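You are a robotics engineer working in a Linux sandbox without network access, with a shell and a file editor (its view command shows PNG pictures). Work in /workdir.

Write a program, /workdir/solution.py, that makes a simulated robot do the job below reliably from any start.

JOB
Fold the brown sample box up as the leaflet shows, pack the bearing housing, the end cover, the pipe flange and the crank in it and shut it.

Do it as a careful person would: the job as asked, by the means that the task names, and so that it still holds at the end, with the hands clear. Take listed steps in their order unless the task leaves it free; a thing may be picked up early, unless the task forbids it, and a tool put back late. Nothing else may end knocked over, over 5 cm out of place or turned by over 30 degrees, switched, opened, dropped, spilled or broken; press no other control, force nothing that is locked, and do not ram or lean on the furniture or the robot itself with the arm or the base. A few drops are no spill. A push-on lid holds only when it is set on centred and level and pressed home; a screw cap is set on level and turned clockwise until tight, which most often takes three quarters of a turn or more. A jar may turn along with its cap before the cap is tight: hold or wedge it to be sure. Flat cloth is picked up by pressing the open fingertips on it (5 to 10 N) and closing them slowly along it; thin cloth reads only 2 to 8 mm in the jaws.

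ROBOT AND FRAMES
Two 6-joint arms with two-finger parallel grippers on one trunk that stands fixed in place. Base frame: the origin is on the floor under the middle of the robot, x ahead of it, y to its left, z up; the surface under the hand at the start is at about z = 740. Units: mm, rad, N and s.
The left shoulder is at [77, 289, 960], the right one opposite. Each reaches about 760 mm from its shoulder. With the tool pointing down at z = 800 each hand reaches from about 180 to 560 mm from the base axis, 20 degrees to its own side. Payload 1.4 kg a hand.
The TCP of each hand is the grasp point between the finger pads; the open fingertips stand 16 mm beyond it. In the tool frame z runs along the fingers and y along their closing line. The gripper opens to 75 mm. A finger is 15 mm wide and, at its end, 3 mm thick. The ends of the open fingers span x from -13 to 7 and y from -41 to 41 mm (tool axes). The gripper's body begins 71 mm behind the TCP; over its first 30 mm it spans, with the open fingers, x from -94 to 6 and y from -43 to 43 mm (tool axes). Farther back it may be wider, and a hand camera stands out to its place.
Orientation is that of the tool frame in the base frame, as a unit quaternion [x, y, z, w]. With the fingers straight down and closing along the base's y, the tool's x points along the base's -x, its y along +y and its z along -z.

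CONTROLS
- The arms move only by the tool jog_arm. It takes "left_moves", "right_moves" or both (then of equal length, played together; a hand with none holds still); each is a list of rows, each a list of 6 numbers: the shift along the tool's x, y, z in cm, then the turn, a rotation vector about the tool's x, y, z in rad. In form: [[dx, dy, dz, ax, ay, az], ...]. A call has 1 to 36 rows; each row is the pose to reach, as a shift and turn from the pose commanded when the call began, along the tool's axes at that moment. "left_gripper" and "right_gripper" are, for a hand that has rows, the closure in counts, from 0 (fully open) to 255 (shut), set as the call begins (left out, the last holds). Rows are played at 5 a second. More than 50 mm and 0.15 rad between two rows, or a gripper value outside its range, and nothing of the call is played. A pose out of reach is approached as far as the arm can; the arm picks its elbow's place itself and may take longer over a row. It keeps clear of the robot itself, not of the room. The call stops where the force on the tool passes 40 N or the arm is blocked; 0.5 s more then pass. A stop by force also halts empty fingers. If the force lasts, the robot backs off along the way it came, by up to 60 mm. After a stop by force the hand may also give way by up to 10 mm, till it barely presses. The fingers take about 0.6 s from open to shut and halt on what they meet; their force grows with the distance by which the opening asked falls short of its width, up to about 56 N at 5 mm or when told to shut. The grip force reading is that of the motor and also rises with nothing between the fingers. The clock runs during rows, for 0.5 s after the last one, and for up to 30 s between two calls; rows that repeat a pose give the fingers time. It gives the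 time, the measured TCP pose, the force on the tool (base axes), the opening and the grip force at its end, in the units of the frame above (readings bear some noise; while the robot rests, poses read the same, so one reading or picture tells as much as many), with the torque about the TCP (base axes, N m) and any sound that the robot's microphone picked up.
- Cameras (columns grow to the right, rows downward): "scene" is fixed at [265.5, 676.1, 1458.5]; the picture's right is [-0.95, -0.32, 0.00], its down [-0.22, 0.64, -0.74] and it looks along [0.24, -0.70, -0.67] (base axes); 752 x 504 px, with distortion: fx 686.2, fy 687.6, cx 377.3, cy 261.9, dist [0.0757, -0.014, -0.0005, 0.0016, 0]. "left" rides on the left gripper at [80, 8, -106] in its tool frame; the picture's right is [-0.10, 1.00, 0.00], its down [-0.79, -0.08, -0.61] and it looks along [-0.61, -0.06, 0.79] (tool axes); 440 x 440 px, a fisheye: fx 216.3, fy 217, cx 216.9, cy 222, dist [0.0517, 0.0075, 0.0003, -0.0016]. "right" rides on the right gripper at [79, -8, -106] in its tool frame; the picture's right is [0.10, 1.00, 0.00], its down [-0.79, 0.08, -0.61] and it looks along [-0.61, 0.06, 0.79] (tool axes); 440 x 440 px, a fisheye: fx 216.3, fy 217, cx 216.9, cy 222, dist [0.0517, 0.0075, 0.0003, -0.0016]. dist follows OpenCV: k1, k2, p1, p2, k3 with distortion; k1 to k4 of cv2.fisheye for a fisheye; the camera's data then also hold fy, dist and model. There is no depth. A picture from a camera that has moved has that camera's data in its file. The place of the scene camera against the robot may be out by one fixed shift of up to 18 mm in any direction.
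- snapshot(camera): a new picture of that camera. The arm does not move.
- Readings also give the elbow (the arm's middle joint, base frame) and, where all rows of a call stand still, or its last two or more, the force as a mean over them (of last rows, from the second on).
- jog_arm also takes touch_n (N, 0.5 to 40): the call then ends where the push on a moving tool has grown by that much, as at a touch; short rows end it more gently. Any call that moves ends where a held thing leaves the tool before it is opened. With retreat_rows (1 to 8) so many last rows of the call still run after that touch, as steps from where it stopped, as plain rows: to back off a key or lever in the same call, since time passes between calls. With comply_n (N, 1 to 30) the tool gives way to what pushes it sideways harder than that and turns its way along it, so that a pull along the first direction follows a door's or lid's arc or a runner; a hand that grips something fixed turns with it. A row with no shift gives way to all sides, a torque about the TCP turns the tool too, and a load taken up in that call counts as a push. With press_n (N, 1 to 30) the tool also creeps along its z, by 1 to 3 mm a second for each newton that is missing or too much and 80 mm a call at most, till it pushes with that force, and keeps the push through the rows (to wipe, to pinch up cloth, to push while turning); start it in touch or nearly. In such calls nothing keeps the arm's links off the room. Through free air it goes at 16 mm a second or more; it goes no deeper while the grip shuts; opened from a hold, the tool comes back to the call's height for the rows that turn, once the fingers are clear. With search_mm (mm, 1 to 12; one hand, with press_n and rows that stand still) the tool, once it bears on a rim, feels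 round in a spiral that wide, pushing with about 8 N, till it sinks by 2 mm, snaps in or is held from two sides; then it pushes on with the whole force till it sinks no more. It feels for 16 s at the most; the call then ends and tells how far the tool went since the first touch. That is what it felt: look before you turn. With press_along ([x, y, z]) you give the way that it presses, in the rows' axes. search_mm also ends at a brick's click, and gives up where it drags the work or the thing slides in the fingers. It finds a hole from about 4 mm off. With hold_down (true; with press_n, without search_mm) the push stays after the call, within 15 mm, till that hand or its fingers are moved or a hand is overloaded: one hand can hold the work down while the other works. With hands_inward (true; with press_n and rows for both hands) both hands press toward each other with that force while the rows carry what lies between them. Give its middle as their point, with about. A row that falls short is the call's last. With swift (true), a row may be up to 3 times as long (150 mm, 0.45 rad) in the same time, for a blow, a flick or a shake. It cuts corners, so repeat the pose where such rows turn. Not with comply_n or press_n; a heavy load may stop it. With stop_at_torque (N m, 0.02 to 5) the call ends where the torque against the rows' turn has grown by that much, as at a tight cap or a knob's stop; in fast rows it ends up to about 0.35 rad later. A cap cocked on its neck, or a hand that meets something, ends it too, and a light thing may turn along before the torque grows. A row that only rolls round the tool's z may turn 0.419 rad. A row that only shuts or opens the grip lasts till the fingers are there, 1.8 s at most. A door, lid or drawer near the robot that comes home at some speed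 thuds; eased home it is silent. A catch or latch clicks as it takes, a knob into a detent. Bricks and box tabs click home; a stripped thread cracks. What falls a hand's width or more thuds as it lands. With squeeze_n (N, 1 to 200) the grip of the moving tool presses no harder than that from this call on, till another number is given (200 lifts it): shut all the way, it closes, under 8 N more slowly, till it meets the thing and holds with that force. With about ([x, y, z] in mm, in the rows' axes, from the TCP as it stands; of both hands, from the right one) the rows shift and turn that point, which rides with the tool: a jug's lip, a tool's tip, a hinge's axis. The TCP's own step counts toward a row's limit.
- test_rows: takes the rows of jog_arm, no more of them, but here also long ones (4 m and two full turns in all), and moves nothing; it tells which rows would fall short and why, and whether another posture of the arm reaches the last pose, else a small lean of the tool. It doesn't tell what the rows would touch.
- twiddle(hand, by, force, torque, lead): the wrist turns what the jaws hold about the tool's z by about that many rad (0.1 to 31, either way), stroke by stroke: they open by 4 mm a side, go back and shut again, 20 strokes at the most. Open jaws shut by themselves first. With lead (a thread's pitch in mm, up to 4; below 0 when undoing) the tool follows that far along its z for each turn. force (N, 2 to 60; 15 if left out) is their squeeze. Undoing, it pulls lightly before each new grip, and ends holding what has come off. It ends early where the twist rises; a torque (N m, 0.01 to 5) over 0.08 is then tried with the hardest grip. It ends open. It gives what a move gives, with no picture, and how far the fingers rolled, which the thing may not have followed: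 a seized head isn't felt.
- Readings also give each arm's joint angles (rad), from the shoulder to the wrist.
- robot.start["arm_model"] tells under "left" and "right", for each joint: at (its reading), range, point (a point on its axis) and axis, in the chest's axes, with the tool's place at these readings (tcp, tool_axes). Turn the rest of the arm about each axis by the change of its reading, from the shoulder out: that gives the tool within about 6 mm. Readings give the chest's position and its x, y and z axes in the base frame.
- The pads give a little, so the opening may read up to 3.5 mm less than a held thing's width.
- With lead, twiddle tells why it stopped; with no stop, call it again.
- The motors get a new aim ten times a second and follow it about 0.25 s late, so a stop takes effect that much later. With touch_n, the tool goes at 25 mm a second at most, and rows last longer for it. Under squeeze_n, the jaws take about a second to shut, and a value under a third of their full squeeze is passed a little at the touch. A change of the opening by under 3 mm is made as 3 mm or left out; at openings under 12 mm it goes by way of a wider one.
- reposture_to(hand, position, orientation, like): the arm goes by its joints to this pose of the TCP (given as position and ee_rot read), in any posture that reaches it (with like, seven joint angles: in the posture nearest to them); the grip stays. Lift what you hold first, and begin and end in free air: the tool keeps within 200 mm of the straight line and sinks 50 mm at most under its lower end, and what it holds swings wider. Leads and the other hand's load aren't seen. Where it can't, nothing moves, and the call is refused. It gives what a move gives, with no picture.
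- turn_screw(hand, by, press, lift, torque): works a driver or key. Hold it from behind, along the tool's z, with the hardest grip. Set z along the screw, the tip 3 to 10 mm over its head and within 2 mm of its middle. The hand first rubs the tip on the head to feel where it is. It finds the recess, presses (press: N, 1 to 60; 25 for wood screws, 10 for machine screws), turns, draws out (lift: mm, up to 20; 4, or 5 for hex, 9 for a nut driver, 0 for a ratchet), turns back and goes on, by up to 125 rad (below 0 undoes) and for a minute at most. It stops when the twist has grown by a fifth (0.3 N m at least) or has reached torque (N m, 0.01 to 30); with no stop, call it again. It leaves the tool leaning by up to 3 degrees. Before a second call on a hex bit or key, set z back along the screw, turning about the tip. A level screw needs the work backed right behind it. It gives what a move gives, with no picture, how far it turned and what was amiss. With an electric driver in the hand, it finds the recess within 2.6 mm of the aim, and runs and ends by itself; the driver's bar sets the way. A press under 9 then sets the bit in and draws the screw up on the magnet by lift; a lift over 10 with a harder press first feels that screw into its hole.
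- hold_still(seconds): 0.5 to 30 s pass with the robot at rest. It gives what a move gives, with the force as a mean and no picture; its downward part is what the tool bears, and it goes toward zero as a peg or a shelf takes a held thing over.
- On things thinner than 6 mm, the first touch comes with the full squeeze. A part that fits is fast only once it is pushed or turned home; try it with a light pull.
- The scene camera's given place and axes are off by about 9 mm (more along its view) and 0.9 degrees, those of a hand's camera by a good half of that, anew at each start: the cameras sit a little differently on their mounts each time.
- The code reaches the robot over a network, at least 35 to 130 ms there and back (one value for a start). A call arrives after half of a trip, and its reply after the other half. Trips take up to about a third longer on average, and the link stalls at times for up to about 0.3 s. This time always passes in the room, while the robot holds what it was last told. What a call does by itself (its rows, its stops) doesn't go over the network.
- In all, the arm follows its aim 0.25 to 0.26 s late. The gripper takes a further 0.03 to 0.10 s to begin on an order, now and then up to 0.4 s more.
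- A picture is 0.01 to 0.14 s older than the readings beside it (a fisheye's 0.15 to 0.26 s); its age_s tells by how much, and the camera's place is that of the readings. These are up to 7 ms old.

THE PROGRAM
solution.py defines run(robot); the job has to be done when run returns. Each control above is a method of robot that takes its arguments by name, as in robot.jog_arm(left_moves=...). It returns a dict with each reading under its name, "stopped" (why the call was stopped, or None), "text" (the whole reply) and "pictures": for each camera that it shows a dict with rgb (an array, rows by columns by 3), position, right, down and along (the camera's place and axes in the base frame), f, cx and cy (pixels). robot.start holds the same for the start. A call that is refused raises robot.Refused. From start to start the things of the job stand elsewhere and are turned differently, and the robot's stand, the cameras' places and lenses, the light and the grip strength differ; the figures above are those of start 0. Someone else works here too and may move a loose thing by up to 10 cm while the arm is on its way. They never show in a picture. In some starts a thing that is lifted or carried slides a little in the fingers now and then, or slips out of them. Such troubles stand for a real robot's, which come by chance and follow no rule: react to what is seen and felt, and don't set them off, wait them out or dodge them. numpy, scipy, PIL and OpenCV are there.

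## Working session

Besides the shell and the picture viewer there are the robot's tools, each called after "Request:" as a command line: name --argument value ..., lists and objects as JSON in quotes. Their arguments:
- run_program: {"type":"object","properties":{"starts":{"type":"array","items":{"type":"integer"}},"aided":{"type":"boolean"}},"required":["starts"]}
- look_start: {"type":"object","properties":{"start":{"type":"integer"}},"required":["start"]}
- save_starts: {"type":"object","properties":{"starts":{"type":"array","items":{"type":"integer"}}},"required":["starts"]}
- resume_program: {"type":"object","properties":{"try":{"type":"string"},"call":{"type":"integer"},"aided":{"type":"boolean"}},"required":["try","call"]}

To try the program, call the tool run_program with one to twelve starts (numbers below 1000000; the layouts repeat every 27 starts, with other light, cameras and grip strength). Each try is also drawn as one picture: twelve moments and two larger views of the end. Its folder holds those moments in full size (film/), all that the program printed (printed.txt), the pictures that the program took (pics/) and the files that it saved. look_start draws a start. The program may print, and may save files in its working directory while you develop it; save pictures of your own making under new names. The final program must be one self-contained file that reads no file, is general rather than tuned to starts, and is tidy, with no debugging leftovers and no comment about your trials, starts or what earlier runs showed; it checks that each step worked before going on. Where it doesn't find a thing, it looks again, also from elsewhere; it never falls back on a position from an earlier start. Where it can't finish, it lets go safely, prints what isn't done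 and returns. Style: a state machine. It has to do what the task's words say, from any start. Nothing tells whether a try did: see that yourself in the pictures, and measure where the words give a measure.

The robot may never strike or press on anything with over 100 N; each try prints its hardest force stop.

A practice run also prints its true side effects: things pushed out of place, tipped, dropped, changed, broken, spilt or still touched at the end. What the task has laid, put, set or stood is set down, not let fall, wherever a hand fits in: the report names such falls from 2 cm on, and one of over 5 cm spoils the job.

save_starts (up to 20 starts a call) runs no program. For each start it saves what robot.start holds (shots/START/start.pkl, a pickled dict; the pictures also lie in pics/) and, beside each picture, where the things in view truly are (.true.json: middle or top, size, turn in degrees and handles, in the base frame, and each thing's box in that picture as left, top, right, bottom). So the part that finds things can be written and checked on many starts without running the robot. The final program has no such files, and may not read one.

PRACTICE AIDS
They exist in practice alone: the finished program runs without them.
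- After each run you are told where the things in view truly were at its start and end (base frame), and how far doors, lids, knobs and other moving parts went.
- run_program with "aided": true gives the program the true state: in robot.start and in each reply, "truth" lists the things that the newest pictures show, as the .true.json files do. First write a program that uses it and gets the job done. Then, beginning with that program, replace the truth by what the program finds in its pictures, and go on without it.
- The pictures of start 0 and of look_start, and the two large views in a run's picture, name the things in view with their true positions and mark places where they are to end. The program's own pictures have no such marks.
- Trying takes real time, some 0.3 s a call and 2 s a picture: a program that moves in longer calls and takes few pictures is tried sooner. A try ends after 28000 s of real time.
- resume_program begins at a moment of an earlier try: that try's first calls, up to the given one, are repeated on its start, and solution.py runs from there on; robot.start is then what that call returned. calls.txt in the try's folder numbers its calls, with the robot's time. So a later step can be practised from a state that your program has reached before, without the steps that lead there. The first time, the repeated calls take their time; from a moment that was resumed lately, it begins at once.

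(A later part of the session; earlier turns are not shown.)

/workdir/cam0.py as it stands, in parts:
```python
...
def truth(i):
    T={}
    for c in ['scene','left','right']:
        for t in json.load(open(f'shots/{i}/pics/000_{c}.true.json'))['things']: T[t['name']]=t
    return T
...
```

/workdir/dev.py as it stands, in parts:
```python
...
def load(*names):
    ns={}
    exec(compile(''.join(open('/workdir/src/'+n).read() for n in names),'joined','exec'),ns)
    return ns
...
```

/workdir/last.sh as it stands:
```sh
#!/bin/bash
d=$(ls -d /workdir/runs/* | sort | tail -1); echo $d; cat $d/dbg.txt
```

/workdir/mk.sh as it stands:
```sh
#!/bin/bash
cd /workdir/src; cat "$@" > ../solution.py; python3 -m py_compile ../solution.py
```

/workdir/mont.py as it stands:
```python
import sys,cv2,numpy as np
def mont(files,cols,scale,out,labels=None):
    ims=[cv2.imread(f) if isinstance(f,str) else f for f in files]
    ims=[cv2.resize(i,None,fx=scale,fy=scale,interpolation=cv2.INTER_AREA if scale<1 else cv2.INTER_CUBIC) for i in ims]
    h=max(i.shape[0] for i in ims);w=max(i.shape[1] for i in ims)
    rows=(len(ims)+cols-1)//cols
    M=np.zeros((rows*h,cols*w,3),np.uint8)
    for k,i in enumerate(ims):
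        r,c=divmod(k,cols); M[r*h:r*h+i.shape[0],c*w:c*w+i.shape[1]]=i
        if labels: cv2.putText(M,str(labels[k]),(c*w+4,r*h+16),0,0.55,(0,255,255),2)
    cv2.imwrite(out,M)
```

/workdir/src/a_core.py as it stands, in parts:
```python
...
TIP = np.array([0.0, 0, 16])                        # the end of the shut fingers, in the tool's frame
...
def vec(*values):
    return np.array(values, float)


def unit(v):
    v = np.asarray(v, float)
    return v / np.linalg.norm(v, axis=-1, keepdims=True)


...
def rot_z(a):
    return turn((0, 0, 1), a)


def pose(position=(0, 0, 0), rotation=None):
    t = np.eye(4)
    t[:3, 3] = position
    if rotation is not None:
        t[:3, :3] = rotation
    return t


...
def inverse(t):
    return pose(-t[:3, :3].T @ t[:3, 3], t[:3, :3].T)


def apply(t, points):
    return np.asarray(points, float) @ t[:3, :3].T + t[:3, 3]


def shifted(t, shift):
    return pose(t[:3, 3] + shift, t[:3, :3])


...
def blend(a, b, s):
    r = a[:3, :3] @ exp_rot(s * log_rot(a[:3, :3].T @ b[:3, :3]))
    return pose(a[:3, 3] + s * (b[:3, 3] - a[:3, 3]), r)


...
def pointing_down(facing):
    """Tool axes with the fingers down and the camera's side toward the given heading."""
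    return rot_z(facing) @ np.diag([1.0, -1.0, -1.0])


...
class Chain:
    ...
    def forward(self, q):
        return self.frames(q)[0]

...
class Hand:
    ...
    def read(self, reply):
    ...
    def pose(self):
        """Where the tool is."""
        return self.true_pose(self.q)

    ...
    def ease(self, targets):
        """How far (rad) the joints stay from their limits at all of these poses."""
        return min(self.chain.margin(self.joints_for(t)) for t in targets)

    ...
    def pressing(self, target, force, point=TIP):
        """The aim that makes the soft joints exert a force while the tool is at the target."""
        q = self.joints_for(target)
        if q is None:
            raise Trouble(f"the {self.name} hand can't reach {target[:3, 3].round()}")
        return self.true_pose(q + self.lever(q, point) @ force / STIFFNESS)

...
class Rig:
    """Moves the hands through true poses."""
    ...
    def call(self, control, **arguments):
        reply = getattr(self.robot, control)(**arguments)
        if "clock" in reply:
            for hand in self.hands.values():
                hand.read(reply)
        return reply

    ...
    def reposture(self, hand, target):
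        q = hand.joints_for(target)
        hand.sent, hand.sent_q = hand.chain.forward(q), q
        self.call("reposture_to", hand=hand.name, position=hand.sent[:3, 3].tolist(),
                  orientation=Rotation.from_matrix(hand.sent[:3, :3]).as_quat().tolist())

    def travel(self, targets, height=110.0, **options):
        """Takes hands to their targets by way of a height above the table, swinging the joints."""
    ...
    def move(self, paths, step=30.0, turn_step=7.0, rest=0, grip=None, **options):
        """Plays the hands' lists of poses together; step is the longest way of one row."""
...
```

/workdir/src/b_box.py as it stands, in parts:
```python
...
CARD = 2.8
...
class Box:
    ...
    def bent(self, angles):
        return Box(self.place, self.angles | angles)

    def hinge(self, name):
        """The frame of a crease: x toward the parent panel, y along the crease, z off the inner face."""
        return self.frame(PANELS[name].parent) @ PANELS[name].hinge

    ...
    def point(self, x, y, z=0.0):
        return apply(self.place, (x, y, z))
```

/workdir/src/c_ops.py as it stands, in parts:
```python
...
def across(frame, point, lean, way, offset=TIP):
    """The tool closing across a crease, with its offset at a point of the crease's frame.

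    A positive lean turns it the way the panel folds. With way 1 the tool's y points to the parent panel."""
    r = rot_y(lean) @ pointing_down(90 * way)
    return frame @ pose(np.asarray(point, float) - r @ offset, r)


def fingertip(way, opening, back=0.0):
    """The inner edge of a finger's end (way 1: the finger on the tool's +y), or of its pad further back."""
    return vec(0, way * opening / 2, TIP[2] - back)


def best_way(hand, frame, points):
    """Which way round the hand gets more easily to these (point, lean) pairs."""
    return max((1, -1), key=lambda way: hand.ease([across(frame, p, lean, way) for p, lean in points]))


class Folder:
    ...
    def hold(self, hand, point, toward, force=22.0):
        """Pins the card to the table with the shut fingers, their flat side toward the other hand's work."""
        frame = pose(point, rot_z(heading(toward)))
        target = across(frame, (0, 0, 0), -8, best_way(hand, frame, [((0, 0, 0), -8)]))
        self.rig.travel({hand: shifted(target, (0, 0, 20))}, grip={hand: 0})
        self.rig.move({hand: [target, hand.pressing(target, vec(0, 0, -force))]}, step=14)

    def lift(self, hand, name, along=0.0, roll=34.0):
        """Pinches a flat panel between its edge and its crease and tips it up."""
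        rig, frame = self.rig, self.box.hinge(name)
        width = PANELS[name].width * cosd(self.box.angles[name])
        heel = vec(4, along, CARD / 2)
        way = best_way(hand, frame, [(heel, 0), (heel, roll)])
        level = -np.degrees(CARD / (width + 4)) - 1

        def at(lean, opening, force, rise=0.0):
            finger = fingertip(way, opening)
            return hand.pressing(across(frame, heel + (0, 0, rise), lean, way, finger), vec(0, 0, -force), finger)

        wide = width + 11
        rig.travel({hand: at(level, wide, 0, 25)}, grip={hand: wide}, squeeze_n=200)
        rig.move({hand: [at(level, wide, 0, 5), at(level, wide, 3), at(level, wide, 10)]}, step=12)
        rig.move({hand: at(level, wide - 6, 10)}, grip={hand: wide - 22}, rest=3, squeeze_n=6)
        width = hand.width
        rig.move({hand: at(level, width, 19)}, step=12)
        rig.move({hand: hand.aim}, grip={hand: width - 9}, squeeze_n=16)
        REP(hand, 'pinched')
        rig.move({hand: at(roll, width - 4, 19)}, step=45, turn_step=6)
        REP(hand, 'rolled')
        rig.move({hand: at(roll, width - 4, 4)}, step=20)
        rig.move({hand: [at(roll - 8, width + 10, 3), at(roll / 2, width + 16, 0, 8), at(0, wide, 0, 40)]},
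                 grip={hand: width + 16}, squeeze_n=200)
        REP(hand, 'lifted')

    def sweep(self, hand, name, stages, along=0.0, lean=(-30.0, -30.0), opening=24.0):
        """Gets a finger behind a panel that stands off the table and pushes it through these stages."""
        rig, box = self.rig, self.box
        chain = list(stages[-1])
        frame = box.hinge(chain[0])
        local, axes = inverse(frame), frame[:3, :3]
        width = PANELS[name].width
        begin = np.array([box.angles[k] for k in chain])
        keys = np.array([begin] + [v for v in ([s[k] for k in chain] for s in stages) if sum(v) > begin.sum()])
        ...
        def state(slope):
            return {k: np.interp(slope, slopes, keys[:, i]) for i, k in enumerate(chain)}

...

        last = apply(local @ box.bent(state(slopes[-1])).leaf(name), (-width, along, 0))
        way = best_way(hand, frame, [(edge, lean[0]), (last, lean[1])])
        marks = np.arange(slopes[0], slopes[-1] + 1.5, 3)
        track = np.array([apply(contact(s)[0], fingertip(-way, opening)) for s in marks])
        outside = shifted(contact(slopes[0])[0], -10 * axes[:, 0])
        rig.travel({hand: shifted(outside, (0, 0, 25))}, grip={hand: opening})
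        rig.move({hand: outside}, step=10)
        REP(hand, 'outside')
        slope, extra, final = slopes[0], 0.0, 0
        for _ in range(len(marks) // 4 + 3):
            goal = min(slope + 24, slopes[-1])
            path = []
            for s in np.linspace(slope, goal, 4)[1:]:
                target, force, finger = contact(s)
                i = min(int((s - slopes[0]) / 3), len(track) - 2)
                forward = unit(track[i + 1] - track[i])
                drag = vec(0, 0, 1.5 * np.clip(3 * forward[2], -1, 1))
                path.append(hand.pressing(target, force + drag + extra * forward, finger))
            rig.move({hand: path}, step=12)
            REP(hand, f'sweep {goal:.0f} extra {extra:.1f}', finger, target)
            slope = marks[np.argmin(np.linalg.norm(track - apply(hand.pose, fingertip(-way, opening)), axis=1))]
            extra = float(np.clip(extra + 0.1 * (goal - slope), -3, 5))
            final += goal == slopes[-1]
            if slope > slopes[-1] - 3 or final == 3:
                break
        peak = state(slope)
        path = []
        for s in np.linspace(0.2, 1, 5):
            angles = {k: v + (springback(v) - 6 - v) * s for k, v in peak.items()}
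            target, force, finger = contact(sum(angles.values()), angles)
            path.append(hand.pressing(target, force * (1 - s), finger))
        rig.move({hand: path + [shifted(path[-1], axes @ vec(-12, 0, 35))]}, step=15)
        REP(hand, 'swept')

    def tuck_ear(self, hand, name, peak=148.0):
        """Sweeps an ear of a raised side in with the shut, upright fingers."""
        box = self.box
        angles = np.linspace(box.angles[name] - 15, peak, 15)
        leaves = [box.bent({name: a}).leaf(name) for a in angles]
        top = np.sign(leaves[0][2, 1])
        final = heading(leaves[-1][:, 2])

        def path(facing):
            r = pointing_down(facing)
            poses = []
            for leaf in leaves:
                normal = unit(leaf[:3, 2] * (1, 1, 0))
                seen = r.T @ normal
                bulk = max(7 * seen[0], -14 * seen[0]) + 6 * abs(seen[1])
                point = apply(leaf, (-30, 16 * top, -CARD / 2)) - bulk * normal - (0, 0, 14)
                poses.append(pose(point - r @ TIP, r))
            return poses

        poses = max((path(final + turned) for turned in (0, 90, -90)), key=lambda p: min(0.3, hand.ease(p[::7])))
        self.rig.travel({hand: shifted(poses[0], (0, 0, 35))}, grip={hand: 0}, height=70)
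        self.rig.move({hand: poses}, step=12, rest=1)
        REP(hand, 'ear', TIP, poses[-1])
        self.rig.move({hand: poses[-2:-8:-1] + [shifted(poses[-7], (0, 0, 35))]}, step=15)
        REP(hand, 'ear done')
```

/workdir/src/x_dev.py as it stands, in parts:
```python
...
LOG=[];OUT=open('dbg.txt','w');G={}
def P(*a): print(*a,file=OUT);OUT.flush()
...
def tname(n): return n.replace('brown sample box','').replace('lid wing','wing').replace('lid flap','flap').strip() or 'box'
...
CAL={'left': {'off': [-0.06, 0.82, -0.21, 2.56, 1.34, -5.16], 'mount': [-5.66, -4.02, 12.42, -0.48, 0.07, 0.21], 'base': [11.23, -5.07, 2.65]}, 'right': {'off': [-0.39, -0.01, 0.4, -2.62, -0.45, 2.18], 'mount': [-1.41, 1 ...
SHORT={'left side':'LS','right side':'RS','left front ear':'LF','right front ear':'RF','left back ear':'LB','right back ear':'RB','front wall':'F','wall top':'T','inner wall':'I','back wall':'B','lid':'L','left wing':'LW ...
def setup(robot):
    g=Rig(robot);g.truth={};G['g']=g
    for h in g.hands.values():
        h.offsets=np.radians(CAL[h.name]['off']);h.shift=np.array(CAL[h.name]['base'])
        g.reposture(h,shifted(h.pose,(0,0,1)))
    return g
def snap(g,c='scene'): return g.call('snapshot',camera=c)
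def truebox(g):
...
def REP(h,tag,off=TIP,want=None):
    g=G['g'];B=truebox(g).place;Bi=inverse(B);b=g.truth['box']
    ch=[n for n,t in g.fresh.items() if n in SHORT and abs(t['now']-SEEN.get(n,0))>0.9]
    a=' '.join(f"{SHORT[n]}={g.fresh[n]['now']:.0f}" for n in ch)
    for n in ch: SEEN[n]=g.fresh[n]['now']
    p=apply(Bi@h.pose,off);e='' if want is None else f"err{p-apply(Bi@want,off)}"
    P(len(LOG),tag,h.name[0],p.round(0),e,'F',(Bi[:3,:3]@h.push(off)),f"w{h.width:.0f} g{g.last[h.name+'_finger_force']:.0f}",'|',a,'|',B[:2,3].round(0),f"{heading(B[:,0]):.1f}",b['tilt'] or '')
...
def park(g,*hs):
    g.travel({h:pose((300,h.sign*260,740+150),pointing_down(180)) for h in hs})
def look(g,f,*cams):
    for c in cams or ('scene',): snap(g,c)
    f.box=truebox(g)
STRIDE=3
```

Request:
run_program --starts '[3]' --aided true

```text
start 3: the program ran to its end; ended at 112 s after 63 calls; force stops 0; side effects: sb is still touched; picture: runs/016_start3/film.png
truly, at the start (base frame, mm): brown sample box middle [411.0, -25.0, 741.0], turned -83.0 degrees; bearing housing middle [277.0, 190.0, 751.0], turned -87.0 degrees; brown sample box inside top [413.0, -25.0, 743.0], turned -83.0 degrees; end cover middle [433.0, 278.0, 751.0], turned 3.0 degrees; pipe flange middle [459.0, -294.0, 752.0], turned -11.0 degrees; crank middle [296.0, -242.0, 751.0], turned 163.0 degrees; brown sample box right front ear middle [330.0, -153.0, 741.0], turned to 0.0 degrees (shut 90.0, open 0.0); brown sample box wall top middle [293.0, -40.0, 741.0], turned to 0.0 degrees (shut 90.0, open 0.0); brown sample box inner wall middle [271.0, -43.0, 741.0], turned to 0.0 degrees (shut 90.0, open 0.0); brown sample box front wall middle [316.0, -38.0, 741.0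], turned to -0.0 degrees (shut 90.0, open 0.0); brown sample box right side middle [426.0, -140.0, 741.0], turned to 0.0 degrees (shut 90.0, open 0.0); brown sample box left front ear middle [299.0, 77.0, 741.0], turned to 0.0 degrees (shut 90.0, open 0.0); brown sample box left side middle [396.0, 90.0, 741.0], turned to 0.0 degrees (shut 90.0, open 0.0); brown sample box right back ear middle [521.0, -127.0, 741.0], turned to 0.0 degrees (shut 90.0, open 0.0); brown sample box back wall middle [507.0, -12.0, 741.0], turned to -0.0 degrees (shut 90.0, open 0.0); brown sample box left back ear middle [491.0, 102.0, 741.0], turned to 0.0 degrees (shut 90.0, open 0.0)
truly, at the end (base frame, mm): brown sample box middle [407.0, -27.0, 741.0], turned -83.0 degrees; bearing housing middle [277.0, 190.0, 751.0], turned -87.0 degrees; brown sample box inside top [409.0, -27.0, 743.0], turned -83.0 degrees; end cover middle [433.0, 278.0, 751.0], turned 3.0 degrees; pipe flange middle [459.0, -294.0, 752.0], turned -11.0 degrees; crank middle [296.0, -242.0, 751.0], turned 163.0 degrees; brown sample box left side middle [394.0, 78.0, 759.0], turned to 62.0 degrees (shut 90.0, open 0.0); brown sample box right front ear middle [338.0, -122.0, 770.0], turned to 71.2 degrees (shut 90.0, open 0.0); brown sample box left back ear middle [475.0, 69.0, 769.0], turned to 75.2 degrees (shut 90.0, open 0.0); brown sample box left front ear middle [316.0, 48.0, 769.0], turned to 71.0 degrees (shut 90.0, open 0.0); brown sample box right side middle [421.0, -132.0, 759.0], turned to 61.0 degrees (shut 90.0, open 0.0); brown sample box front wall middle [312.0, -39.0, 742.0], turned to 0.2 degrees (shut 90.0, open 0.0); brown sample box wall top middle [289.0, -42.0, 742.0], turned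 to -0.0 degrees (shut 90.0, open 0.0); brown sample box back wall middle [503.0, -15.0, 742.0], turned to 0.2 degrees (shut 90.0, open 0.0); brown sample box inner wall middle [267.0, -44.0, 742.0], turned to -0.0 degrees (shut 90.0, open 0.0); brown sample box left lid wing middle [583.0, 103.0, 742.0], turned to 0.0 degrees (shut 90.0, open 0.0)
truly, parts that move: brown sample box right front ear turns from 90 (shut) to 0 (open) degrees: 0 at the start, -0.3 to 138.3 on the way, 71.2 at the end; brown sample box wall top turns from 90 (shut) to 0 (open) degrees: 0 at the start, 0 to 0 on the way, -0 at the end; brown sample box inner wall turns from 90 (shut) to 0 (open) degrees: 0 at the start, 0 to 0 on the way, -0 at the end; brown sample box front wall turns from 90 (shut) to 0 (open) degrees: -0 at the start, -0 to 0.2 on the way, 0.2 at the end; brown sample box right side turns from 90 (shut) to 0 (open) degrees: 0 at the start, 0 to 134.3 on the way, 61 at the end; brown sample box left front ear turns from 90 (shut) to 0 (open) degrees: 0 at the start, -2.1 to 138.6 on the way, 71 at the end; brown sample box left side turns from 90 (shut) to 0 (open) degrees: 0 at the start, 0 to 135.4 on the way, 62 at the end; brown sample box right back ear turns from 90 (shut) to 0 (open) degrees: 0 at the start, -0.3 to 0.1 on the way, -0.3 at the end
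```

```bash
cd /workdir; ./last.sh
```

```text
/workdir/runs/016_start3
11 pinched l [-117.  -29.   -2.]  F [ -0.8  -0.5 -18.3] w36 g14 |  | [410. -23.] -82.7 
12 rolled l [-111.  -30.    9.]  F [  0.2   0.1 -16.7] w34 g15 | LS=38 | [411. -23.] -82.7 
14 lifted l [-120.  -29.   41.]  F [0.2 0.1 0.8] w52 g0 | LS=15 | [411. -28.] -82.3 
20 outside l [-129.    1.   11.]  F [ 0.3 -0.1 -0.4] w25 g0 |  | [411. -28.] -82.3 
21 sweep 39 extra 0.0 l [-132.   -1.   22.] err[-4.4 -0.8 -2.3] F [3.7 0.  1.7] w25 g2 | LS=25 | [411. -28.] -82.3 
22 sweep 57 extra 0.6 l [-127.    0.   30.] err[-8.6  0.  -3.1] F [ 5.9 -0.2  0.7] w25 g3 | LS=36 | [411. -28.] -82.3 
23 sweep 69 extra 1.8 l [-106.   -0.   35.] err[ 2.7 -0.1  6.7] F [6.3 0.2 1.1] w25 g2 | LS=69 | [411. -28.] -82.4 
24 sweep 102 extra 0.9 l [-86.  -1.  35.] err[ 5.7 -0.6  4.1] F [ 4.6 -0.1 -1.8] w25 g1 | LS=105 | [411. -28.] -82.4 
25 sweep 135 extra -0.0 l [-73.   0.  27.] err[4.  0.4 3.1] F [ 3.4  0.  -5.3] w25 g0 | LS=135 | [411. -28.] -82.4 
26 sweep 139 extra -0.0 l [-71.   0.  26.] err[3.7 0.3 4.3] F [ 3.6  0.1 -6.3] w25 g0 | LF=-2 LB=-2 | [411. -28.] -82.4 
27 swept l [-108.   -2.   67.]  F [-1.   0.   1.7] w25 g0 | LS=73 | [411. -28.] -82.4 
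30 ear l [-84. -58.  27.] err[ 0.9 -5.4 -0.1] F [-0.5  0.9 -0.3] w0 g40 | LF=139 LS=66 | [411. -28.] -82.4 
31 ear done l [-82. -91.  63.]  F [-0.1  0.1  1.5] w0 g40 | LF=71 | [411. -28.] -82.4 
34 ear l [-90.  61.  26.] err[ 0.4  8.5 -2. ] F [ 0.2 -1.2  1. ] w0 g40 | LB=148 LS=62 | [411. -28.] -82.4 
35 ear done l [-87.  91.  68.]  F [-0.1 -0.7  0.1] w0 g40 | LB=75 | [411. -28.] -82.4 
43 pinched r [117. -31.  -1.]  F [  0.9  -0.2 -18.5] w38 g14 |  | [408. -33.] -82.4 
44 rolled r [111. -31.  12.]  F [ -0.3   0.1 -16.7] w35 g13 | RS=38 | [408. -33.] -82.4 
46 lifted r [121. -30.  40.]  F [0.  0.1 1.2] w55 g0 | RS=15 | [407. -27.] -83.1 
52 outside r [129.   1.  10.]  F [-0.1 -0.1 -0.2] w24 g0 |  | [407. -27.] -83.1 
53 sweep 39 extra 0.0 r [132.  -0.  25.] err[ 4.4 -0.1  0.1] F [-3.6  0.   0.5] w24 g2 | RS=30 | [407. -27.] -83.0 
54 sweep 60 extra 0.3 r [127.  -0.  31.] err[ 9.9 -0.5 -3.7] F [-5.5 -0.1  1.3] w24 g3 | RS=41 | [407. -27.] -83.0 
55 sweep 69 extra 1.8 r [108.  -1.  34.] err[-1.3 -0.6  5.4] F [-6.   0.5  1.6] w24 g2 | RS=71 | [407. -27.] -82.9 
56 sweep 99 extra 1.2 r [89. -1. 34.] err[-5.2 -0.4  3.4] F [-5.5  0.3 -1.7] w24 g2 | RS=102 | [407. -27.] -82.9 
57 sweep 132 extra 0.3 r [72. -0. 26.] err[-6.1 -0.1  1.4] F [-3.1 -0.1 -4.4] w24 g0 | RS=134 | [407. -27.] -82.9 
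58 swept r [106.  -3.  67.]  F [ 0.9 -0.1  1.8] w24 g0 | RS=69 | [407. -27.] -82.9 
61 ear r [ 88. -59.  28.] err[ 0.2 -6.3  0.1] F [ 0.2  0.9 -1.3] w0 g41 | RF=138 RS=61 | [407. -27.] -82.9 
62 ear done r [ 85. -91.  65.]  F [0.  0.1 0.9] w0 g40 | RF=71 | [407. -27.] -82.9 
Traceback (most recent call last):
  File "solution.py", line 595, in run
    try: experiment(robot)
         ~~~~~~~~~~^^^^^^^
  File "solution.py", line 613, in experiment
    f.tuck_ear(h,side+e);look(g,f,side)
    ~~~~~~~~~~^^^^^^^^^^
  File "solution.py", line 546, in tuck_ear
    self.rig.travel({hand: shifted(poses[0], (0, 0, 35))}, grip={hand: 0}, height=70)
    ~~~~~~~~~~~~~~~^^^^^^^^^^^^^^^^^^^^^^^^^^^^^^^^^^^^^^^^^^^^^^^^^^^^^^^^^^^^^^^^^^
  File "solution.py", line 282, in travel
    raise Trouble(f"the {hand.name} hand can't get to {target[:3, 3].round()}")
<run_path>.Trouble: the right hand can't get to [ 522. -143.  806.]
```

```bash
cd /workdir; python3 - <<'EOF'
s=open('src/x_dev.py').read()
s=s.replace('''def setup(robot):
    g=Rig(robot);g.truth={};G['g']=g
    for h in g.hands.values():
        h.offsets=np.radians(CAL[h.name]['off']);h.shift=np.array(CAL[h.name]['base'])
        g.reposture(h,shifted(h.pose,(0,0,1)))
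    return g''','''def setup(robot,resume=None):
    g=Rig(robot);g.truth={};G['g']=g
    if resume:
        import glob
        LOG.extend(pickle.load(open(glob.glob(f'/workdir/runs/{resume[0]:03d}_*/log.pkl')[0],'rb'))[:resume[1]])
        for l in LOG:
            if 'truth' in l['r']: g.fresh={tname(t['name']):t for t in l['r']['truth']};g.truth.update(g.fresh)
            if 'clock' in l['r']: g.last=l['r']
            for h in g.hands.values(): h.closure=l['args'].get(h.name+'_gripper',h.closure)
    for h in g.hands.values():
        h.offsets=np.radians(CAL[h.name]['off']);h.shift=np.array(CAL[h.name]['base'])
        if resume: h.sent_q=LOG[-1]['sent'][h.name];h.sent=h.chain.forward(h.sent_q)
        else: g.reposture(h,shifted(h.pose,(0,0,1)))
    return g''')
open('src/x_dev.py','w').write(s)
EOF
cat > src/e1.py <<'EOF'
def experiment(robot):
    g=setup(robot,(16,26));L,R=g.left,g.right
    f=Folder(g,None);f.box=truebox(g)
    H=f.box.hinge('left side');way=np.sign(L.pose[:3,1]@H[:3,0]);fg=fingertip(-way,24)
    def T(a,F):
        leaf=f.box.bent({'left side':a}).leaf('left side')
        return L.pressing(across(H,apply(inverse(H)@leaf,(-33,0,-1.4)),-30,way,fg),leaf[:3,2]*F,fg)
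    for t in (1,3,10,30,30):
        g.call('hold_still',seconds=t);REP(L,f'held {t}',fg)
        g.move({L:[T(a,F) for a,F in ((125,4),(110,3),(95,1.5),(85,0.5),(75,0),(65,0),(58,-0.5))]},step=10);REP(L,'released',fg)
        g.call('hold_still',seconds=5);REP(L,'later',fg)
        g.move({L:[T(a,F) for a,F in ((70,0),(85,1),(100,2.5),(115,4),(128,5),(137,6))]},step=10);REP(L,'pushed',fg)
EOF
./mk.sh a_core.py b_box.py c_ops.py x_dev.py e1.py
```

```text
(no output)
```

Request:
resume_program --try "016_start3" --call 26 --aided true

```text
start 3: the program ran to its end; ended at 164 s after 20 calls; force stops 0; side effects: sb is still touched; sb left side is still touched; picture: runs/017_start3/film.png
truly, at the start (base frame, mm): brown sample box middle [411.0, -25.0, 741.0], turned -83.0 degrees; bearing housing middle [277.0, 190.0, 751.0], turned -87.0 degrees; brown sample box inside top [413.0, -25.0, 743.0], turned -83.0 degrees; end cover middle [433.0, 278.0, 751.0], turned 3.0 degrees; pipe flange middle [459.0, -294.0, 752.0], turned -11.0 degrees; crank middle [296.0, -242.0, 751.0], turned 163.0 degrees; brown sample box right front ear middle [330.0, -153.0, 741.0], turned to 0.0 degrees (shut 90.0, open 0.0); brown sample box wall top middle [293.0, -40.0, 741.0], turned to 0.0 degrees (shut 90.0, open 0.0); brown sample box inner wall middle [271.0, -43.0, 741.0], turned to 0.0 degrees (shut 90.0, open 0.0); brown sample box front wall middle [316.0, -38.0, 741.0], turned to -0.0 degrees (shut 90.0, open 0.0); brown sample box right side middle [426.0, -140.0, 741.0], turned to 0.0 degrees (shut 90.0, open 0.0); brown sample box left front ear middle [299.0, 77.0, 741.0], turned to 0.0 degrees (shut 90.0, open 0.0); brown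 sample box left side middle [396.0, 90.0, 741.0], turned to 0.0 degrees (shut 90.0, open 0.0); brown sample box right back ear middle [521.0, -127.0, 741.0], turned to 0.0 degrees (shut 90.0, open 0.0); brown sample box back wall middle [507.0, -12.0, 741.0], turned to -0.0 degrees (shut 90.0, open 0.0); brown sample box left back ear middle [491.0, 102.0, 741.0], turned to 0.0 degrees (shut 90.0, open 0.0)
truly, at the end (base frame, mm): brown sample box middle [411.0, -29.0, 741.0], turned -82.0 degrees; bearing housing middle [277.0, 190.0, 751.0], turned -87.0 degrees; brown sample box inside top [413.0, -28.0, 743.0], turned -82.0 degrees; end cover middle [433.0, 278.0, 751.0], turned 3.0 degrees; pipe flange middle [459.0, -294.0, 752.0], turned -11.0 degrees; crank middle [296.0, -242.0, 751.0], turned 163.0 degrees; brown sample box left side middle [400.0, 53.0, 755.0], turned to 135.3 degrees (shut 90.0, open 0.0); brown sample box right side middle [426.0, -144.0, 742.0], turned to 0.1 degrees (shut 90.0, open 0.0); brown sample box left front ear middle [303.0, 41.0, 756.0], turned to -1.8 degrees (shut 90.0, open 0.0); brown sample box left back ear middle [495.0, 67.0, 756.0], turned to -1.8 degrees (shut 90.0, open 0.0); brown sample box right back ear middle [521.0, -131.0, 742.0], turned to 0.2 degrees (shut 90.0, open 0.0); brown sample box right front ear middle [330.0, -156.0, 742.0], turned to 0.0 degrees (shut 90.0, open 0.0); brown sample box front wall middle [316.0, -41.0, 742.0], turned to 0.1 degrees (shut 90.0, open 0.0); brown sample box back wall middle [506.0, -16.0, 741.0], turned to 0.1 degrees (shut 90.0, open 0.0); brown sample box wall top middle [293.0, -44.0, 742.0], turned to -0.0 degrees (shut 90.0, open 0.0); brown sample box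 inner wall middle [271.0, -47.0, 742.0], turned to -0.0 degrees (shut 90.0, open 0.0)
truly, parts that move: brown sample box right front ear turns from 90 (shut) to 0 (open) degrees: 0 at the start, 0 to 0 on the way, 0 at the end; brown sample box wall top turns from 90 (shut) to 0 (open) degrees: 0 at the start, 0 to 0 on the way, -0 at the end; brown sample box inner wall turns from 90 (shut) to 0 (open) degrees: 0 at the start, 0 to 0 on the way, -0 at the end; brown sample box front wall turns from 90 (shut) to 0 (open) degrees: -0 at the start, -0 to 0.1 on the way, 0.1 at the end; brown sample box right side turns from 90 (shut) to 0 (open) degrees: 0 at the start, 0 to 0.1 on the way, 0.1 at the end; brown sample box left front ear turns from 90 (shut) to 0 (open) degrees: 0 at the start, -3.2 to 0 on the way, -1.8 at the end; brown sample box left side turns from 90 (shut) to 0 (open) degrees: 0 at the start, 0 to 135.8 on the way, 135.3 at the end; brown sample box right back ear turns from 90 (shut) to 0 (open) degrees: 0 at the start, 0 to 0.2 on the way, 0.2 at the end
```

```bash
cd /workdir; ./last.sh
```

```text
/workdir/runs/017_start3
27 held 1 l [-72.  -1.  26.]  F [ 3.6  0.1 -6.2] w25 g0 | LS=136 LF=-2 LB=-2 | [411. -28.] -82.4 
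28 released l [-117.   -2.   25.]  F [-0.8  0.1  1.2] w25 g0 | LS=76 LF=-1 LB=-1 | [411. -28.] -82.4 
29 later l [-118.   -2.   25.]  F [-0.6  0.1  1.1] w25 g0 |  | [411. -28.] -82.4 
30 pushed l [-73.   0.  25.]  F [ 3.6 -0.4 -4.2] w25 g0 | LS=135 | [411. -28.] -82.4 
31 held 3 l [-73.   0.  25.]  F [ 3.6 -0.4 -4.2] w25 g1 |  | [411. -28.] -82.4 
32 released l [-118.   -1.   25.]  F [-0.4 -0.   0.5] w25 g0 | LS=79 | [411. -28.] -82.4 
33 later l [-118.   -1.   25.]  F [-0.4 -0.   0.5] w25 g0 |  | [411. -28.] -82.4 
34 pushed l [-73.  -1.  25.]  F [ 3.7 -0.2 -3.8] w25 g1 | LS=135 | [411. -28.] -82.4 
35 held 10 l [-74.  -1.  24.]  F [ 3.6 -0.2 -3.6] w25 g1 | LF=-2 | [411. -28.] -82.4 
36 released l [-117.   -2.   25.]  F [-0.8  0.1  1.4] w25 g0 | LS=80 LF=-1 | [411. -28.] -82.4 
37 later l [-117.   -1.   25.]  F [-0.6  0.   1.1] w25 g0 |  | [411. -28.] -82.4 
38 pushed l [-74.  -1.  24.]  F [ 3.7 -0.2 -4.1] w25 g0 | LS=135 | [411. -28.] -82.4 
39 held 30 l [-74.  -1.  25.]  F [ 3.6 -0.1 -3.9] w25 g0 | LF=-2 | [411. -28.] -82.2 
40 released l [-118.   -1.   26.]  F [-0.3 -0.   0.3] w25 g0 | LS=80 LF=-1 | [411. -28.] -82.2 
41 later l [-118.   -1.   26.]  F [-0.3 -0.   0.4] w25 g0 |  | [411. -28.] -82.2 
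42 pushed l [-72.  -1.  26.]  F [ 3.5 -0.1 -4.6] w25 g1 | LS=136 LF=-2 | [411. -28.] -82.2 
43 held 30 l [-73.  -1.  25.]  F [ 3.5 -0.  -4.5] w25 g1 | LF=-3 LB=-3 | [411. -29.] -82.2 
44 released l [-118.   -2.   25.]  F [-0.7  0.3  1.3] w25 g0 | LS=81 LF=-1 LB=-1 | [411. -29.] -82.3 
45 later l [-118.   -2.   25.]  F [-0.7  0.3  1.3] w25 g0 |  | [411. -29.] -82.3 
46 pushed l [-74.  -1.  24.]  F [ 3.4 -0.1 -3.7] w25 g1 | LS=135 | [411. -29.] -82.3 
```

```bash
cd /workdir
python3 -c "
from mont import *
mont([f'shots/{i}/pics/000_scene.png' for i in (13,5,16,21)],2,1,'v/a.png',[13,5,16,21])"
```

```text
(no output)
```

View /workdir/v/a.png

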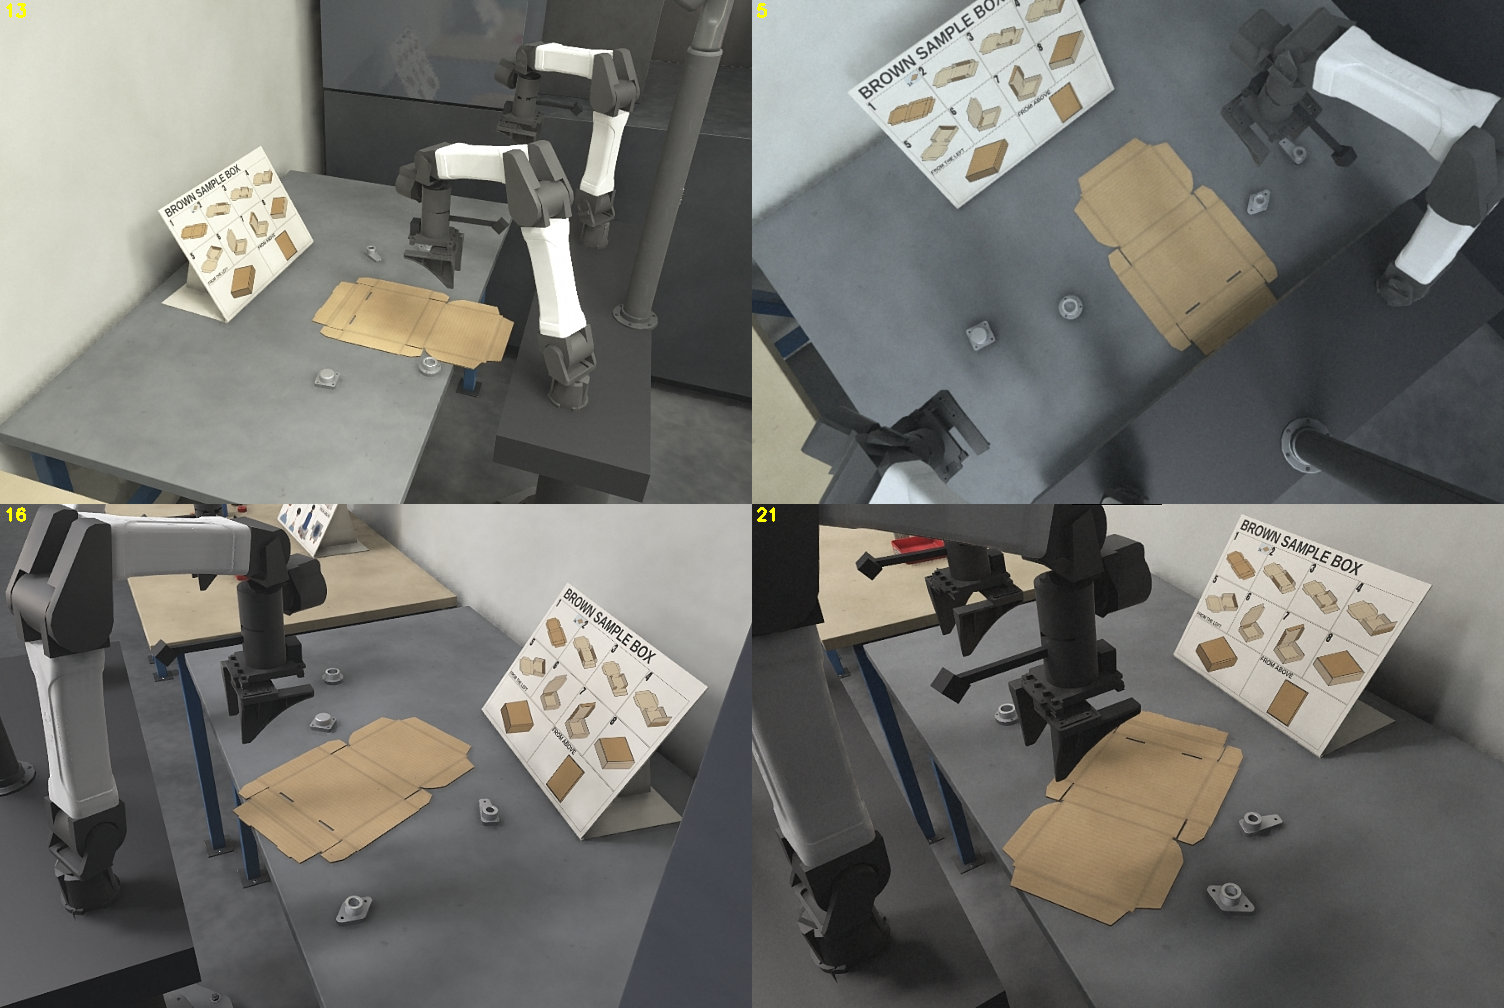

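```bash
cd /workdir; python3 - <<'EOF'
s=open('src/c_ops.py').read()
s=s.replace("lean=(-30.0, -30.0), opening=24.0):","lean=(-30.0, -30.0), opening=24.0, dwell=4.0):")
s=s.replace("            REP(hand, f'sweep {goal:.0f} extra {extra:.1f}', finger, target)\n","            if VERBOSE: REP(hand, f'sweep {goal:.0f} extra {extra:.1f}', finger, target)\n")
s=s.replace("        REP(hand, 'outside')\n","")
s=s.replace("        REP(hand, 'pinched')\n","")
s=s.replace("        peak = state(slope)\n","""        if dwell:
            rig.call("hold_still", seconds=dwell)
        REP(hand, f'peak {slope:.0f}', finger, target)
        peak = state(slope)
""")
s=s.replace("""        self.rig.move({hand: poses}, step=12, rest=1)
""","""        self.rig.move({hand: poses}, step=12)
        self.rig.call("hold_still", seconds=4)
""")
s+='''
    def roll_in(self, hand, along=0.0):
        """Turns the curled inner wall down behind the front wall and squeezes its tabs home."""
        rig, box = self.rig, self.box
        frame = box.hinge("front wall")
        local, axes = inverse(frame), frame[:3, :3]
        chain = ("front wall", "wall top", "inner wall")
        begin = np.array([box.angles[k] for k in chain])
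        opening = 30.0
        way = best_way(hand, frame, [((-10, along, 60), 0), ((10, along, 10), 0)])
        finger = fingertip(way, opening + 3)
        path = []
        for s in np.linspace(0, 1, 6):
            leaf = local @ box.bent(dict(zip(chain, begin + s * (vec(90, 48, 45) - begin)))).leaf("inner wall")
            target = across(frame, apply(leaf, (-20, along, -CARD / 2)), 0, way, finger)
            path.append(hand.pressing(target, axes @ (s * vec(1.5, 0, -6)), finger))
        rig.travel({hand: shifted(path[0], axes @ vec(-8, 0, 14))}, grip={hand: opening})
        rig.move({hand: path}, step=10)
        REP(hand, 'on top', finger)
        for z in (35, 25, 15, 10):
            down = across(frame, (-3, along, z), 0, way, fingertip(-way, opening))
            rig.move({hand: hand.pressing(down, axes @ vec(2, 0, -7), finger)}, step=8)
            REP(hand, 'down', finger)
        shut = across(frame, (3.5, along, 12), 0, way)
        rig.move({hand: hand.pressing(shut, axes @ vec(3, 0, -2))}, step=6, rest=3, grip={hand: 0}, squeeze_n=30)
        REP(hand, 'shut')
        rig.move({hand: shut}, step=8)
        rig.move({hand: shut}, grip={hand: 30}, squeeze_n=200, rest=1)
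        REP(hand, 'let go')
        rig.move({hand: shifted(shut, (0, 0, 60))})
        REP(hand, 'up')

    def drag(self, target):
        """Slides the flat blank under the fingertips of both hands."""
        rig, box = self.rig, self.box
        places = [blend(box.place, target, s) for s in np.linspace(0, 1, 9)]
        paths = {}
        for hand in rig.hands.values():
            spot = apply(inverse(box.place), box.point(0, 0, CARD) + (0, 85 * hand.sign, 0))
            r = pointing_down(180)
            tips = [pose(apply(p, spot) - r @ TIP, r) for p in places]
            pull = 2.2 * unit(tips[-1][:3, 3] - tips[0][:3, 3])
            paths[hand] = ([tips[0], hand.pressing(tips[0], vec(0, 0, -6))]
                           + [hand.pressing(t, pull + (0, 0, -6)) for t in tips]
                           + [hand.pressing(tips[-1], vec(0, 0, -6)), tips[-1], shifted(tips[-1], (0, 0, 30))])
        rig.travel({h: shifted(p[0], (0, 0, 20)) for h, p in paths.items()}, grip=dict.fromkeys(paths, 0))
        rig.move(paths, step=12)
        REP(hand, 'dragged')

    def carry(self, target, walls, pivot):
        """Takes the box by a standing wall and slides it to another place, turning it about a pivot."""
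        rig, box = self.rig, self.box
        middle = pose((*pivot, 0))
        places = [blend(box.place @ middle, target @ middle, s) @ inverse(middle) for s in np.linspace(0, 1, 13)]
        options = []
        for hand in rig.hands.values():
            for name in walls:
                for way in (1, -1):
                    grasp = inverse(box.place) @ across(box.leaf(name), (-24, 0, 0), -90, way)
                    path = [p @ grasp for p in places]
                    options.append((hand.ease(path[::3]), hand, path))
        _, hand, path = max(options, key=lambda o: o[0])
        P('carry ease', _)
        above = [t @ pose((0, 0, -30)) for t in (path[0], path[-1])]
        rig.travel({hand: above[0]}, grip={hand: 30})
        rig.move({hand: path[0]}, step=12)
        rig.move({hand: path[0]}, grip={hand: 0}, squeeze_n=20, rest=3)
        rig.move({hand: path}, step=20)
        REP(hand, 'carried')
        rig.move({hand: path[-1]}, grip={hand: 26}, squeeze_n=200)
        rig.move({hand: above[1]}, step=15)
        REP(hand, 'released')
'''
open('src/c_ops.py','w').write(s)
EOF
sed -i 's/^STRIDE=3/VERBOSE=False/' src/x_dev.py
cat > src/e1.py <<'EOF'
def experiment(robot):
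    global VERBOSE
    g=setup(robot);L,R=g.left,g.right
    f=Folder(g,None);park(g,L,R);look(g,f,'scene','left','right')
    f.drag(pose((375,0,740),rot_z(-90)));park(g,L,R);look(g,f,'scene')
    for h,o,side in ((L,R,'left'),(R,L,'right')):
        n=side+' side'
        f.lift(h,n,along=-30*h.sign);look(g,f,side)
        f.hold(o,f.box.point(72*h.sign,0,CARD),f.box.place[:3,0]*-h.sign);look(g,f,side)
        f.sweep(h,n,[{n:141}]);look(g,f,side)
        for e in (' front ear',' back ear'):
            f.tuck_ear(h,side+e);look(g,f,side)
        f.sweep(h,n,[{n:92}],dwell=0);look(g,f,side)
        park(g,L,R);look(g,f,'scene')
    f.carry(pose((400,-55,740),rot_z(0)),('left side','right side'),(0,65));park(g,L,R);look(g,f,'scene','right')
    VERBOSE=True
    f.lift(R,'inner wall');look(g,f,'right')
    f.hold(L,f.box.point(0,70,CARD),-f.box.place[:3,1]);look(g,f,'right')
    S=lambda a,b,c:{'front wall':a,'wall top':b,'inner wall':c}
    f.sweep(R,'inner wall',[S(45,12,18),S(90,22,20),S(90,60,56),S(80,80,76)],lean=(-30,10));look(g,f,'right','scene')
    f.roll_in(R);look(g,f,'right','scene')
EOF
./mk.sh a_core.py b_box.py c_ops.py x_dev.py e1.py
```

```text
(no output)
```

Request:
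run_program --starts '[3]' --aided true

```text
start 3: the program ran to its end; ended at 112 s after 59 calls; force stops 0; side effects: none; picture: runs/018_start3/film.png
truly, at the start (base frame, mm): brown sample box middle [411.0, -25.0, 741.0], turned -83.0 degrees; bearing housing middle [277.0, 190.0, 751.0], turned -87.0 degrees; brown sample box inside top [413.0, -25.0, 743.0], turned -83.0 degrees; end cover middle [433.0, 278.0, 751.0], turned 3.0 degrees; pipe flange middle [459.0, -294.0, 752.0], turned -11.0 degrees; crank middle [296.0, -242.0, 751.0], turned 163.0 degrees; brown sample box right front ear middle [330.0, -153.0, 741.0], turned to 0.0 degrees (shut 90.0, open 0.0); brown sample box wall top middle [293.0, -40.0, 741.0], turned to 0.0 degrees (shut 90.0, open 0.0); brown sample box inner wall middle [271.0, -43.0, 741.0], turned to 0.0 degrees (shut 90.0, open 0.0); brown sample box front wall middle [316.0, -38.0, 741.0], turned to -0.0 degrees (shut 90.0, open 0.0); brown sample box right side middle [426.0, -140.0, 741.0], turned to 0.0 degrees (shut 90.0, open 0.0); brown sample box left front ear middle [299.0, 77.0, 741.0], turned to 0.0 degrees (shut 90.0, open 0.0); brown sample box left side middle [396.0, 90.0, 741.0], turned to 0.0 degrees (shut 90.0, open 0.0); brown sample box right back ear middle [521.0, -127.0, 741.0], turned to 0.0 degrees (shut 90.0, open 0.0); brown sample box back wall middle [507.0, -12.0, 741.0], turned to -0.0 degrees (shut 90.0, open 0.0); brown sample box left back ear middle [491.0, 102.0, 741.0], turned to 0.0 degrees (shut 90.0, open 0.0)
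truly, at the end (base frame, mm): brown sample box middle [380.0, -11.0, 741.0], turned -86.0 degrees; bearing housing middle [277.0, 190.0, 751.0], turned -87.0 degrees; brown sample box inside top [382.0, -11.0, 743.0], turned -86.0 degrees; end cover middle [433.0, 278.0, 751.0], turned 3.0 degrees; pipe flange middle [459.0, -294.0, 752.0], turned -11.0 degrees; crank middle [296.0, -242.0, 751.0], turned 163.0 degrees; brown sample box right side middle [389.0, -126.0, 747.0], turned to 15.5 degrees (shut 90.0, open 0.0); brown sample box right front ear middle [292.0, -133.0, 747.0], turned to 0.1 degrees (shut 90.0, open 0.0); brown sample box front wall middle [284.0, -18.0, 742.0], turned to 0.1 degrees (shut 90.0, open 0.0); brown sample box right back ear middle [484.0, -119.0, 747.0], turned to 0.2 degrees (shut 90.0, open 0.0); brown sample box wall top middle [261.0, -20.0, 742.0], turned to -0.0 degrees (shut 90.0, open 0.0); brown sample box inner wall middle [239.0, -22.0, 742.0], turned to -0.0 degrees (shut 90.0, open 0.0); brown sample box back wall middle [476.0, -4.0, 742.0], turned to 0.0 degrees (shut 90.0, open 0.0); brown sample box left front ear middle [297.0, 59.0, 764.0], turned to 78.5 degrees (shut 90.0, open 0.0); brown sample box left side middle [373.0, 88.0, 761.0], turned to 81.1 degrees (shut 90.0, open 0.0); brown sample box left back ear middle [451.0, 72.0, 764.0], turned to 80.2 degrees (shut 90.0, open 0.0)
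truly, parts that move: brown sample box right front ear turns from 90 (shut) to 0 (open) degrees: 0 at the start, 0 to 0.1 on the way, 0.1 at the end; brown sample box wall top turns from 90 (shut) to 0 (open) degrees: 0 at the start, 0 to 0 on the way, -0 at the end; brown sample box inner wall turns from 90 (shut) to 0 (open) degrees: 0 at the start, 0 to 0 on the way, -0 at the end; brown sample box front wall turns from 90 (shut) to 0 (open) degrees: -0 at the start, -0 to 0.2 on the way, 0.1 at the end; brown sample box right side turns from 90 (shut) to 0 (open) degrees: 0 at the start, 0 to 38.2 on the way, 15.5 at the end; brown sample box left front ear turns from 90 (shut) to 0 (open) degrees: 0 at the start, -7.3 to 137.6 on the way, 78.5 at the end; brown sample box left side turns from 90 (shut) to 0 (open) degrees: 0 at the start, 0 to 137.7 on the way, 81.1 at the end; brown sample box right back ear turns from 90 (shut) to 0 (open) degrees: 0 at the start, 0 to 0.2 on the way, 0.2 at the end
```

```bash
cd /workdir; ./last.sh
```

```text
/workdir/runs/018_start3
8 dragged r [ 80. -24.  29.]  F [-0.1 -0.1  1.6] w0 g36 |  | [382.  -5.] -86.0 
16 rolled l [-111.  -32.   10.]  F [  0.2   0.3 -16.9] w35 g15 | LS=39 | [381.  -4.] -86.2 
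18 lifted l [-121.  -31.   43.]  F [0.1 0.2 0.2] w52 g0 | LS=15 | [382.  -9.] -85.9 
33 peak 141 l [-71.   0.  24.] err[3.3 0.5 3.2] F [ 4.  -0.  -7.2] w24 g0 | LS=138 LB=-7 LF=-7 | [382.  -9.] -86.0 
34 swept l [-107.   -3.   68.]  F [-0.8  0.1  1.3] w24 g0 | LS=81 LF=-1 LB=-1 | [382.  -9.] -86.0 
38 ear l [-80. -59.  26.] err[-0.6 -6.5  0.4] F [-0.3  1.1 -1. ] w0 g40 | LF=137 LS=77 | [382.  -9.] -86.2 
39 ear done l [-76. -91.  60.]  F [ 0.  -0.1  1.9] w0 g40 | LF=79 | [382.  -9.] -86.2 
43 ear l [-82.  61.  27.] err[0.4 8.  0.2] F [ 0.3 -1.   0.1] w0 g40 | LB=140 LS=74 | [382.  -9.] -86.0 
44 ear done l [-80.  88.  58.]  F [ 0.4 -0.1  1.9] w0 g40 | LB=80 | [382.  -9.] -86.0 
48 peak 92 l [-93.   1.  39.] err[3.4 1.  7.9] F [ 5.6 -0.2 -4. ] w24 g1 | LS=92 | [382.  -9.] -86.0 
49 swept l [-121.   -2.   59.]  F [-0.9  0.1  1.2] w24 g0 | LS=81 | [382.  -9.] -86.0 
58 rolled r [110. -32.  12.]  F [ -0.    0.5 -17.4] w35 g15 | RS=38 | [380. -13.] -85.7 
Traceback (most recent call last):
  File "solution.py", line 677, in run
    try: experiment(robot)
         ~~~~~~~~~~^^^^^^^
  File "solution.py", line 693, in experiment
    f.lift(h,n,along=-30*h.sign);look(g,f,side)
    ~~~~~~^^^^^^^^^^^^^^^^^^^^^^
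  File "solution.py", line 456, in lift
    rig.move({hand: at(roll, width - 4, 4)}, step=20)
    ~~~~~~~~^^^^^^^^^^^^^^^^^^^^^^^^^^^^^^^^^^^^^^^^^
  File "solution.py", line 308, in move
    self.play({h: r[first:first + 36] for h, r in rows.items()}, options)
    ~~~~~~~~~^^^^^^^^^^^^^^^^^^^^^^^^^^^^^^^^^^^^^^^^^^^^^^^^^^^^^^^^^^^^
  File "solution.py", line 323, in play
    raise Trouble(reply["stopped"] or reply[short[0]])
<run_path>.Trouble: stopped in row 3 (right hand): the held thing left the tool; the commanded pose is now the measured one
```

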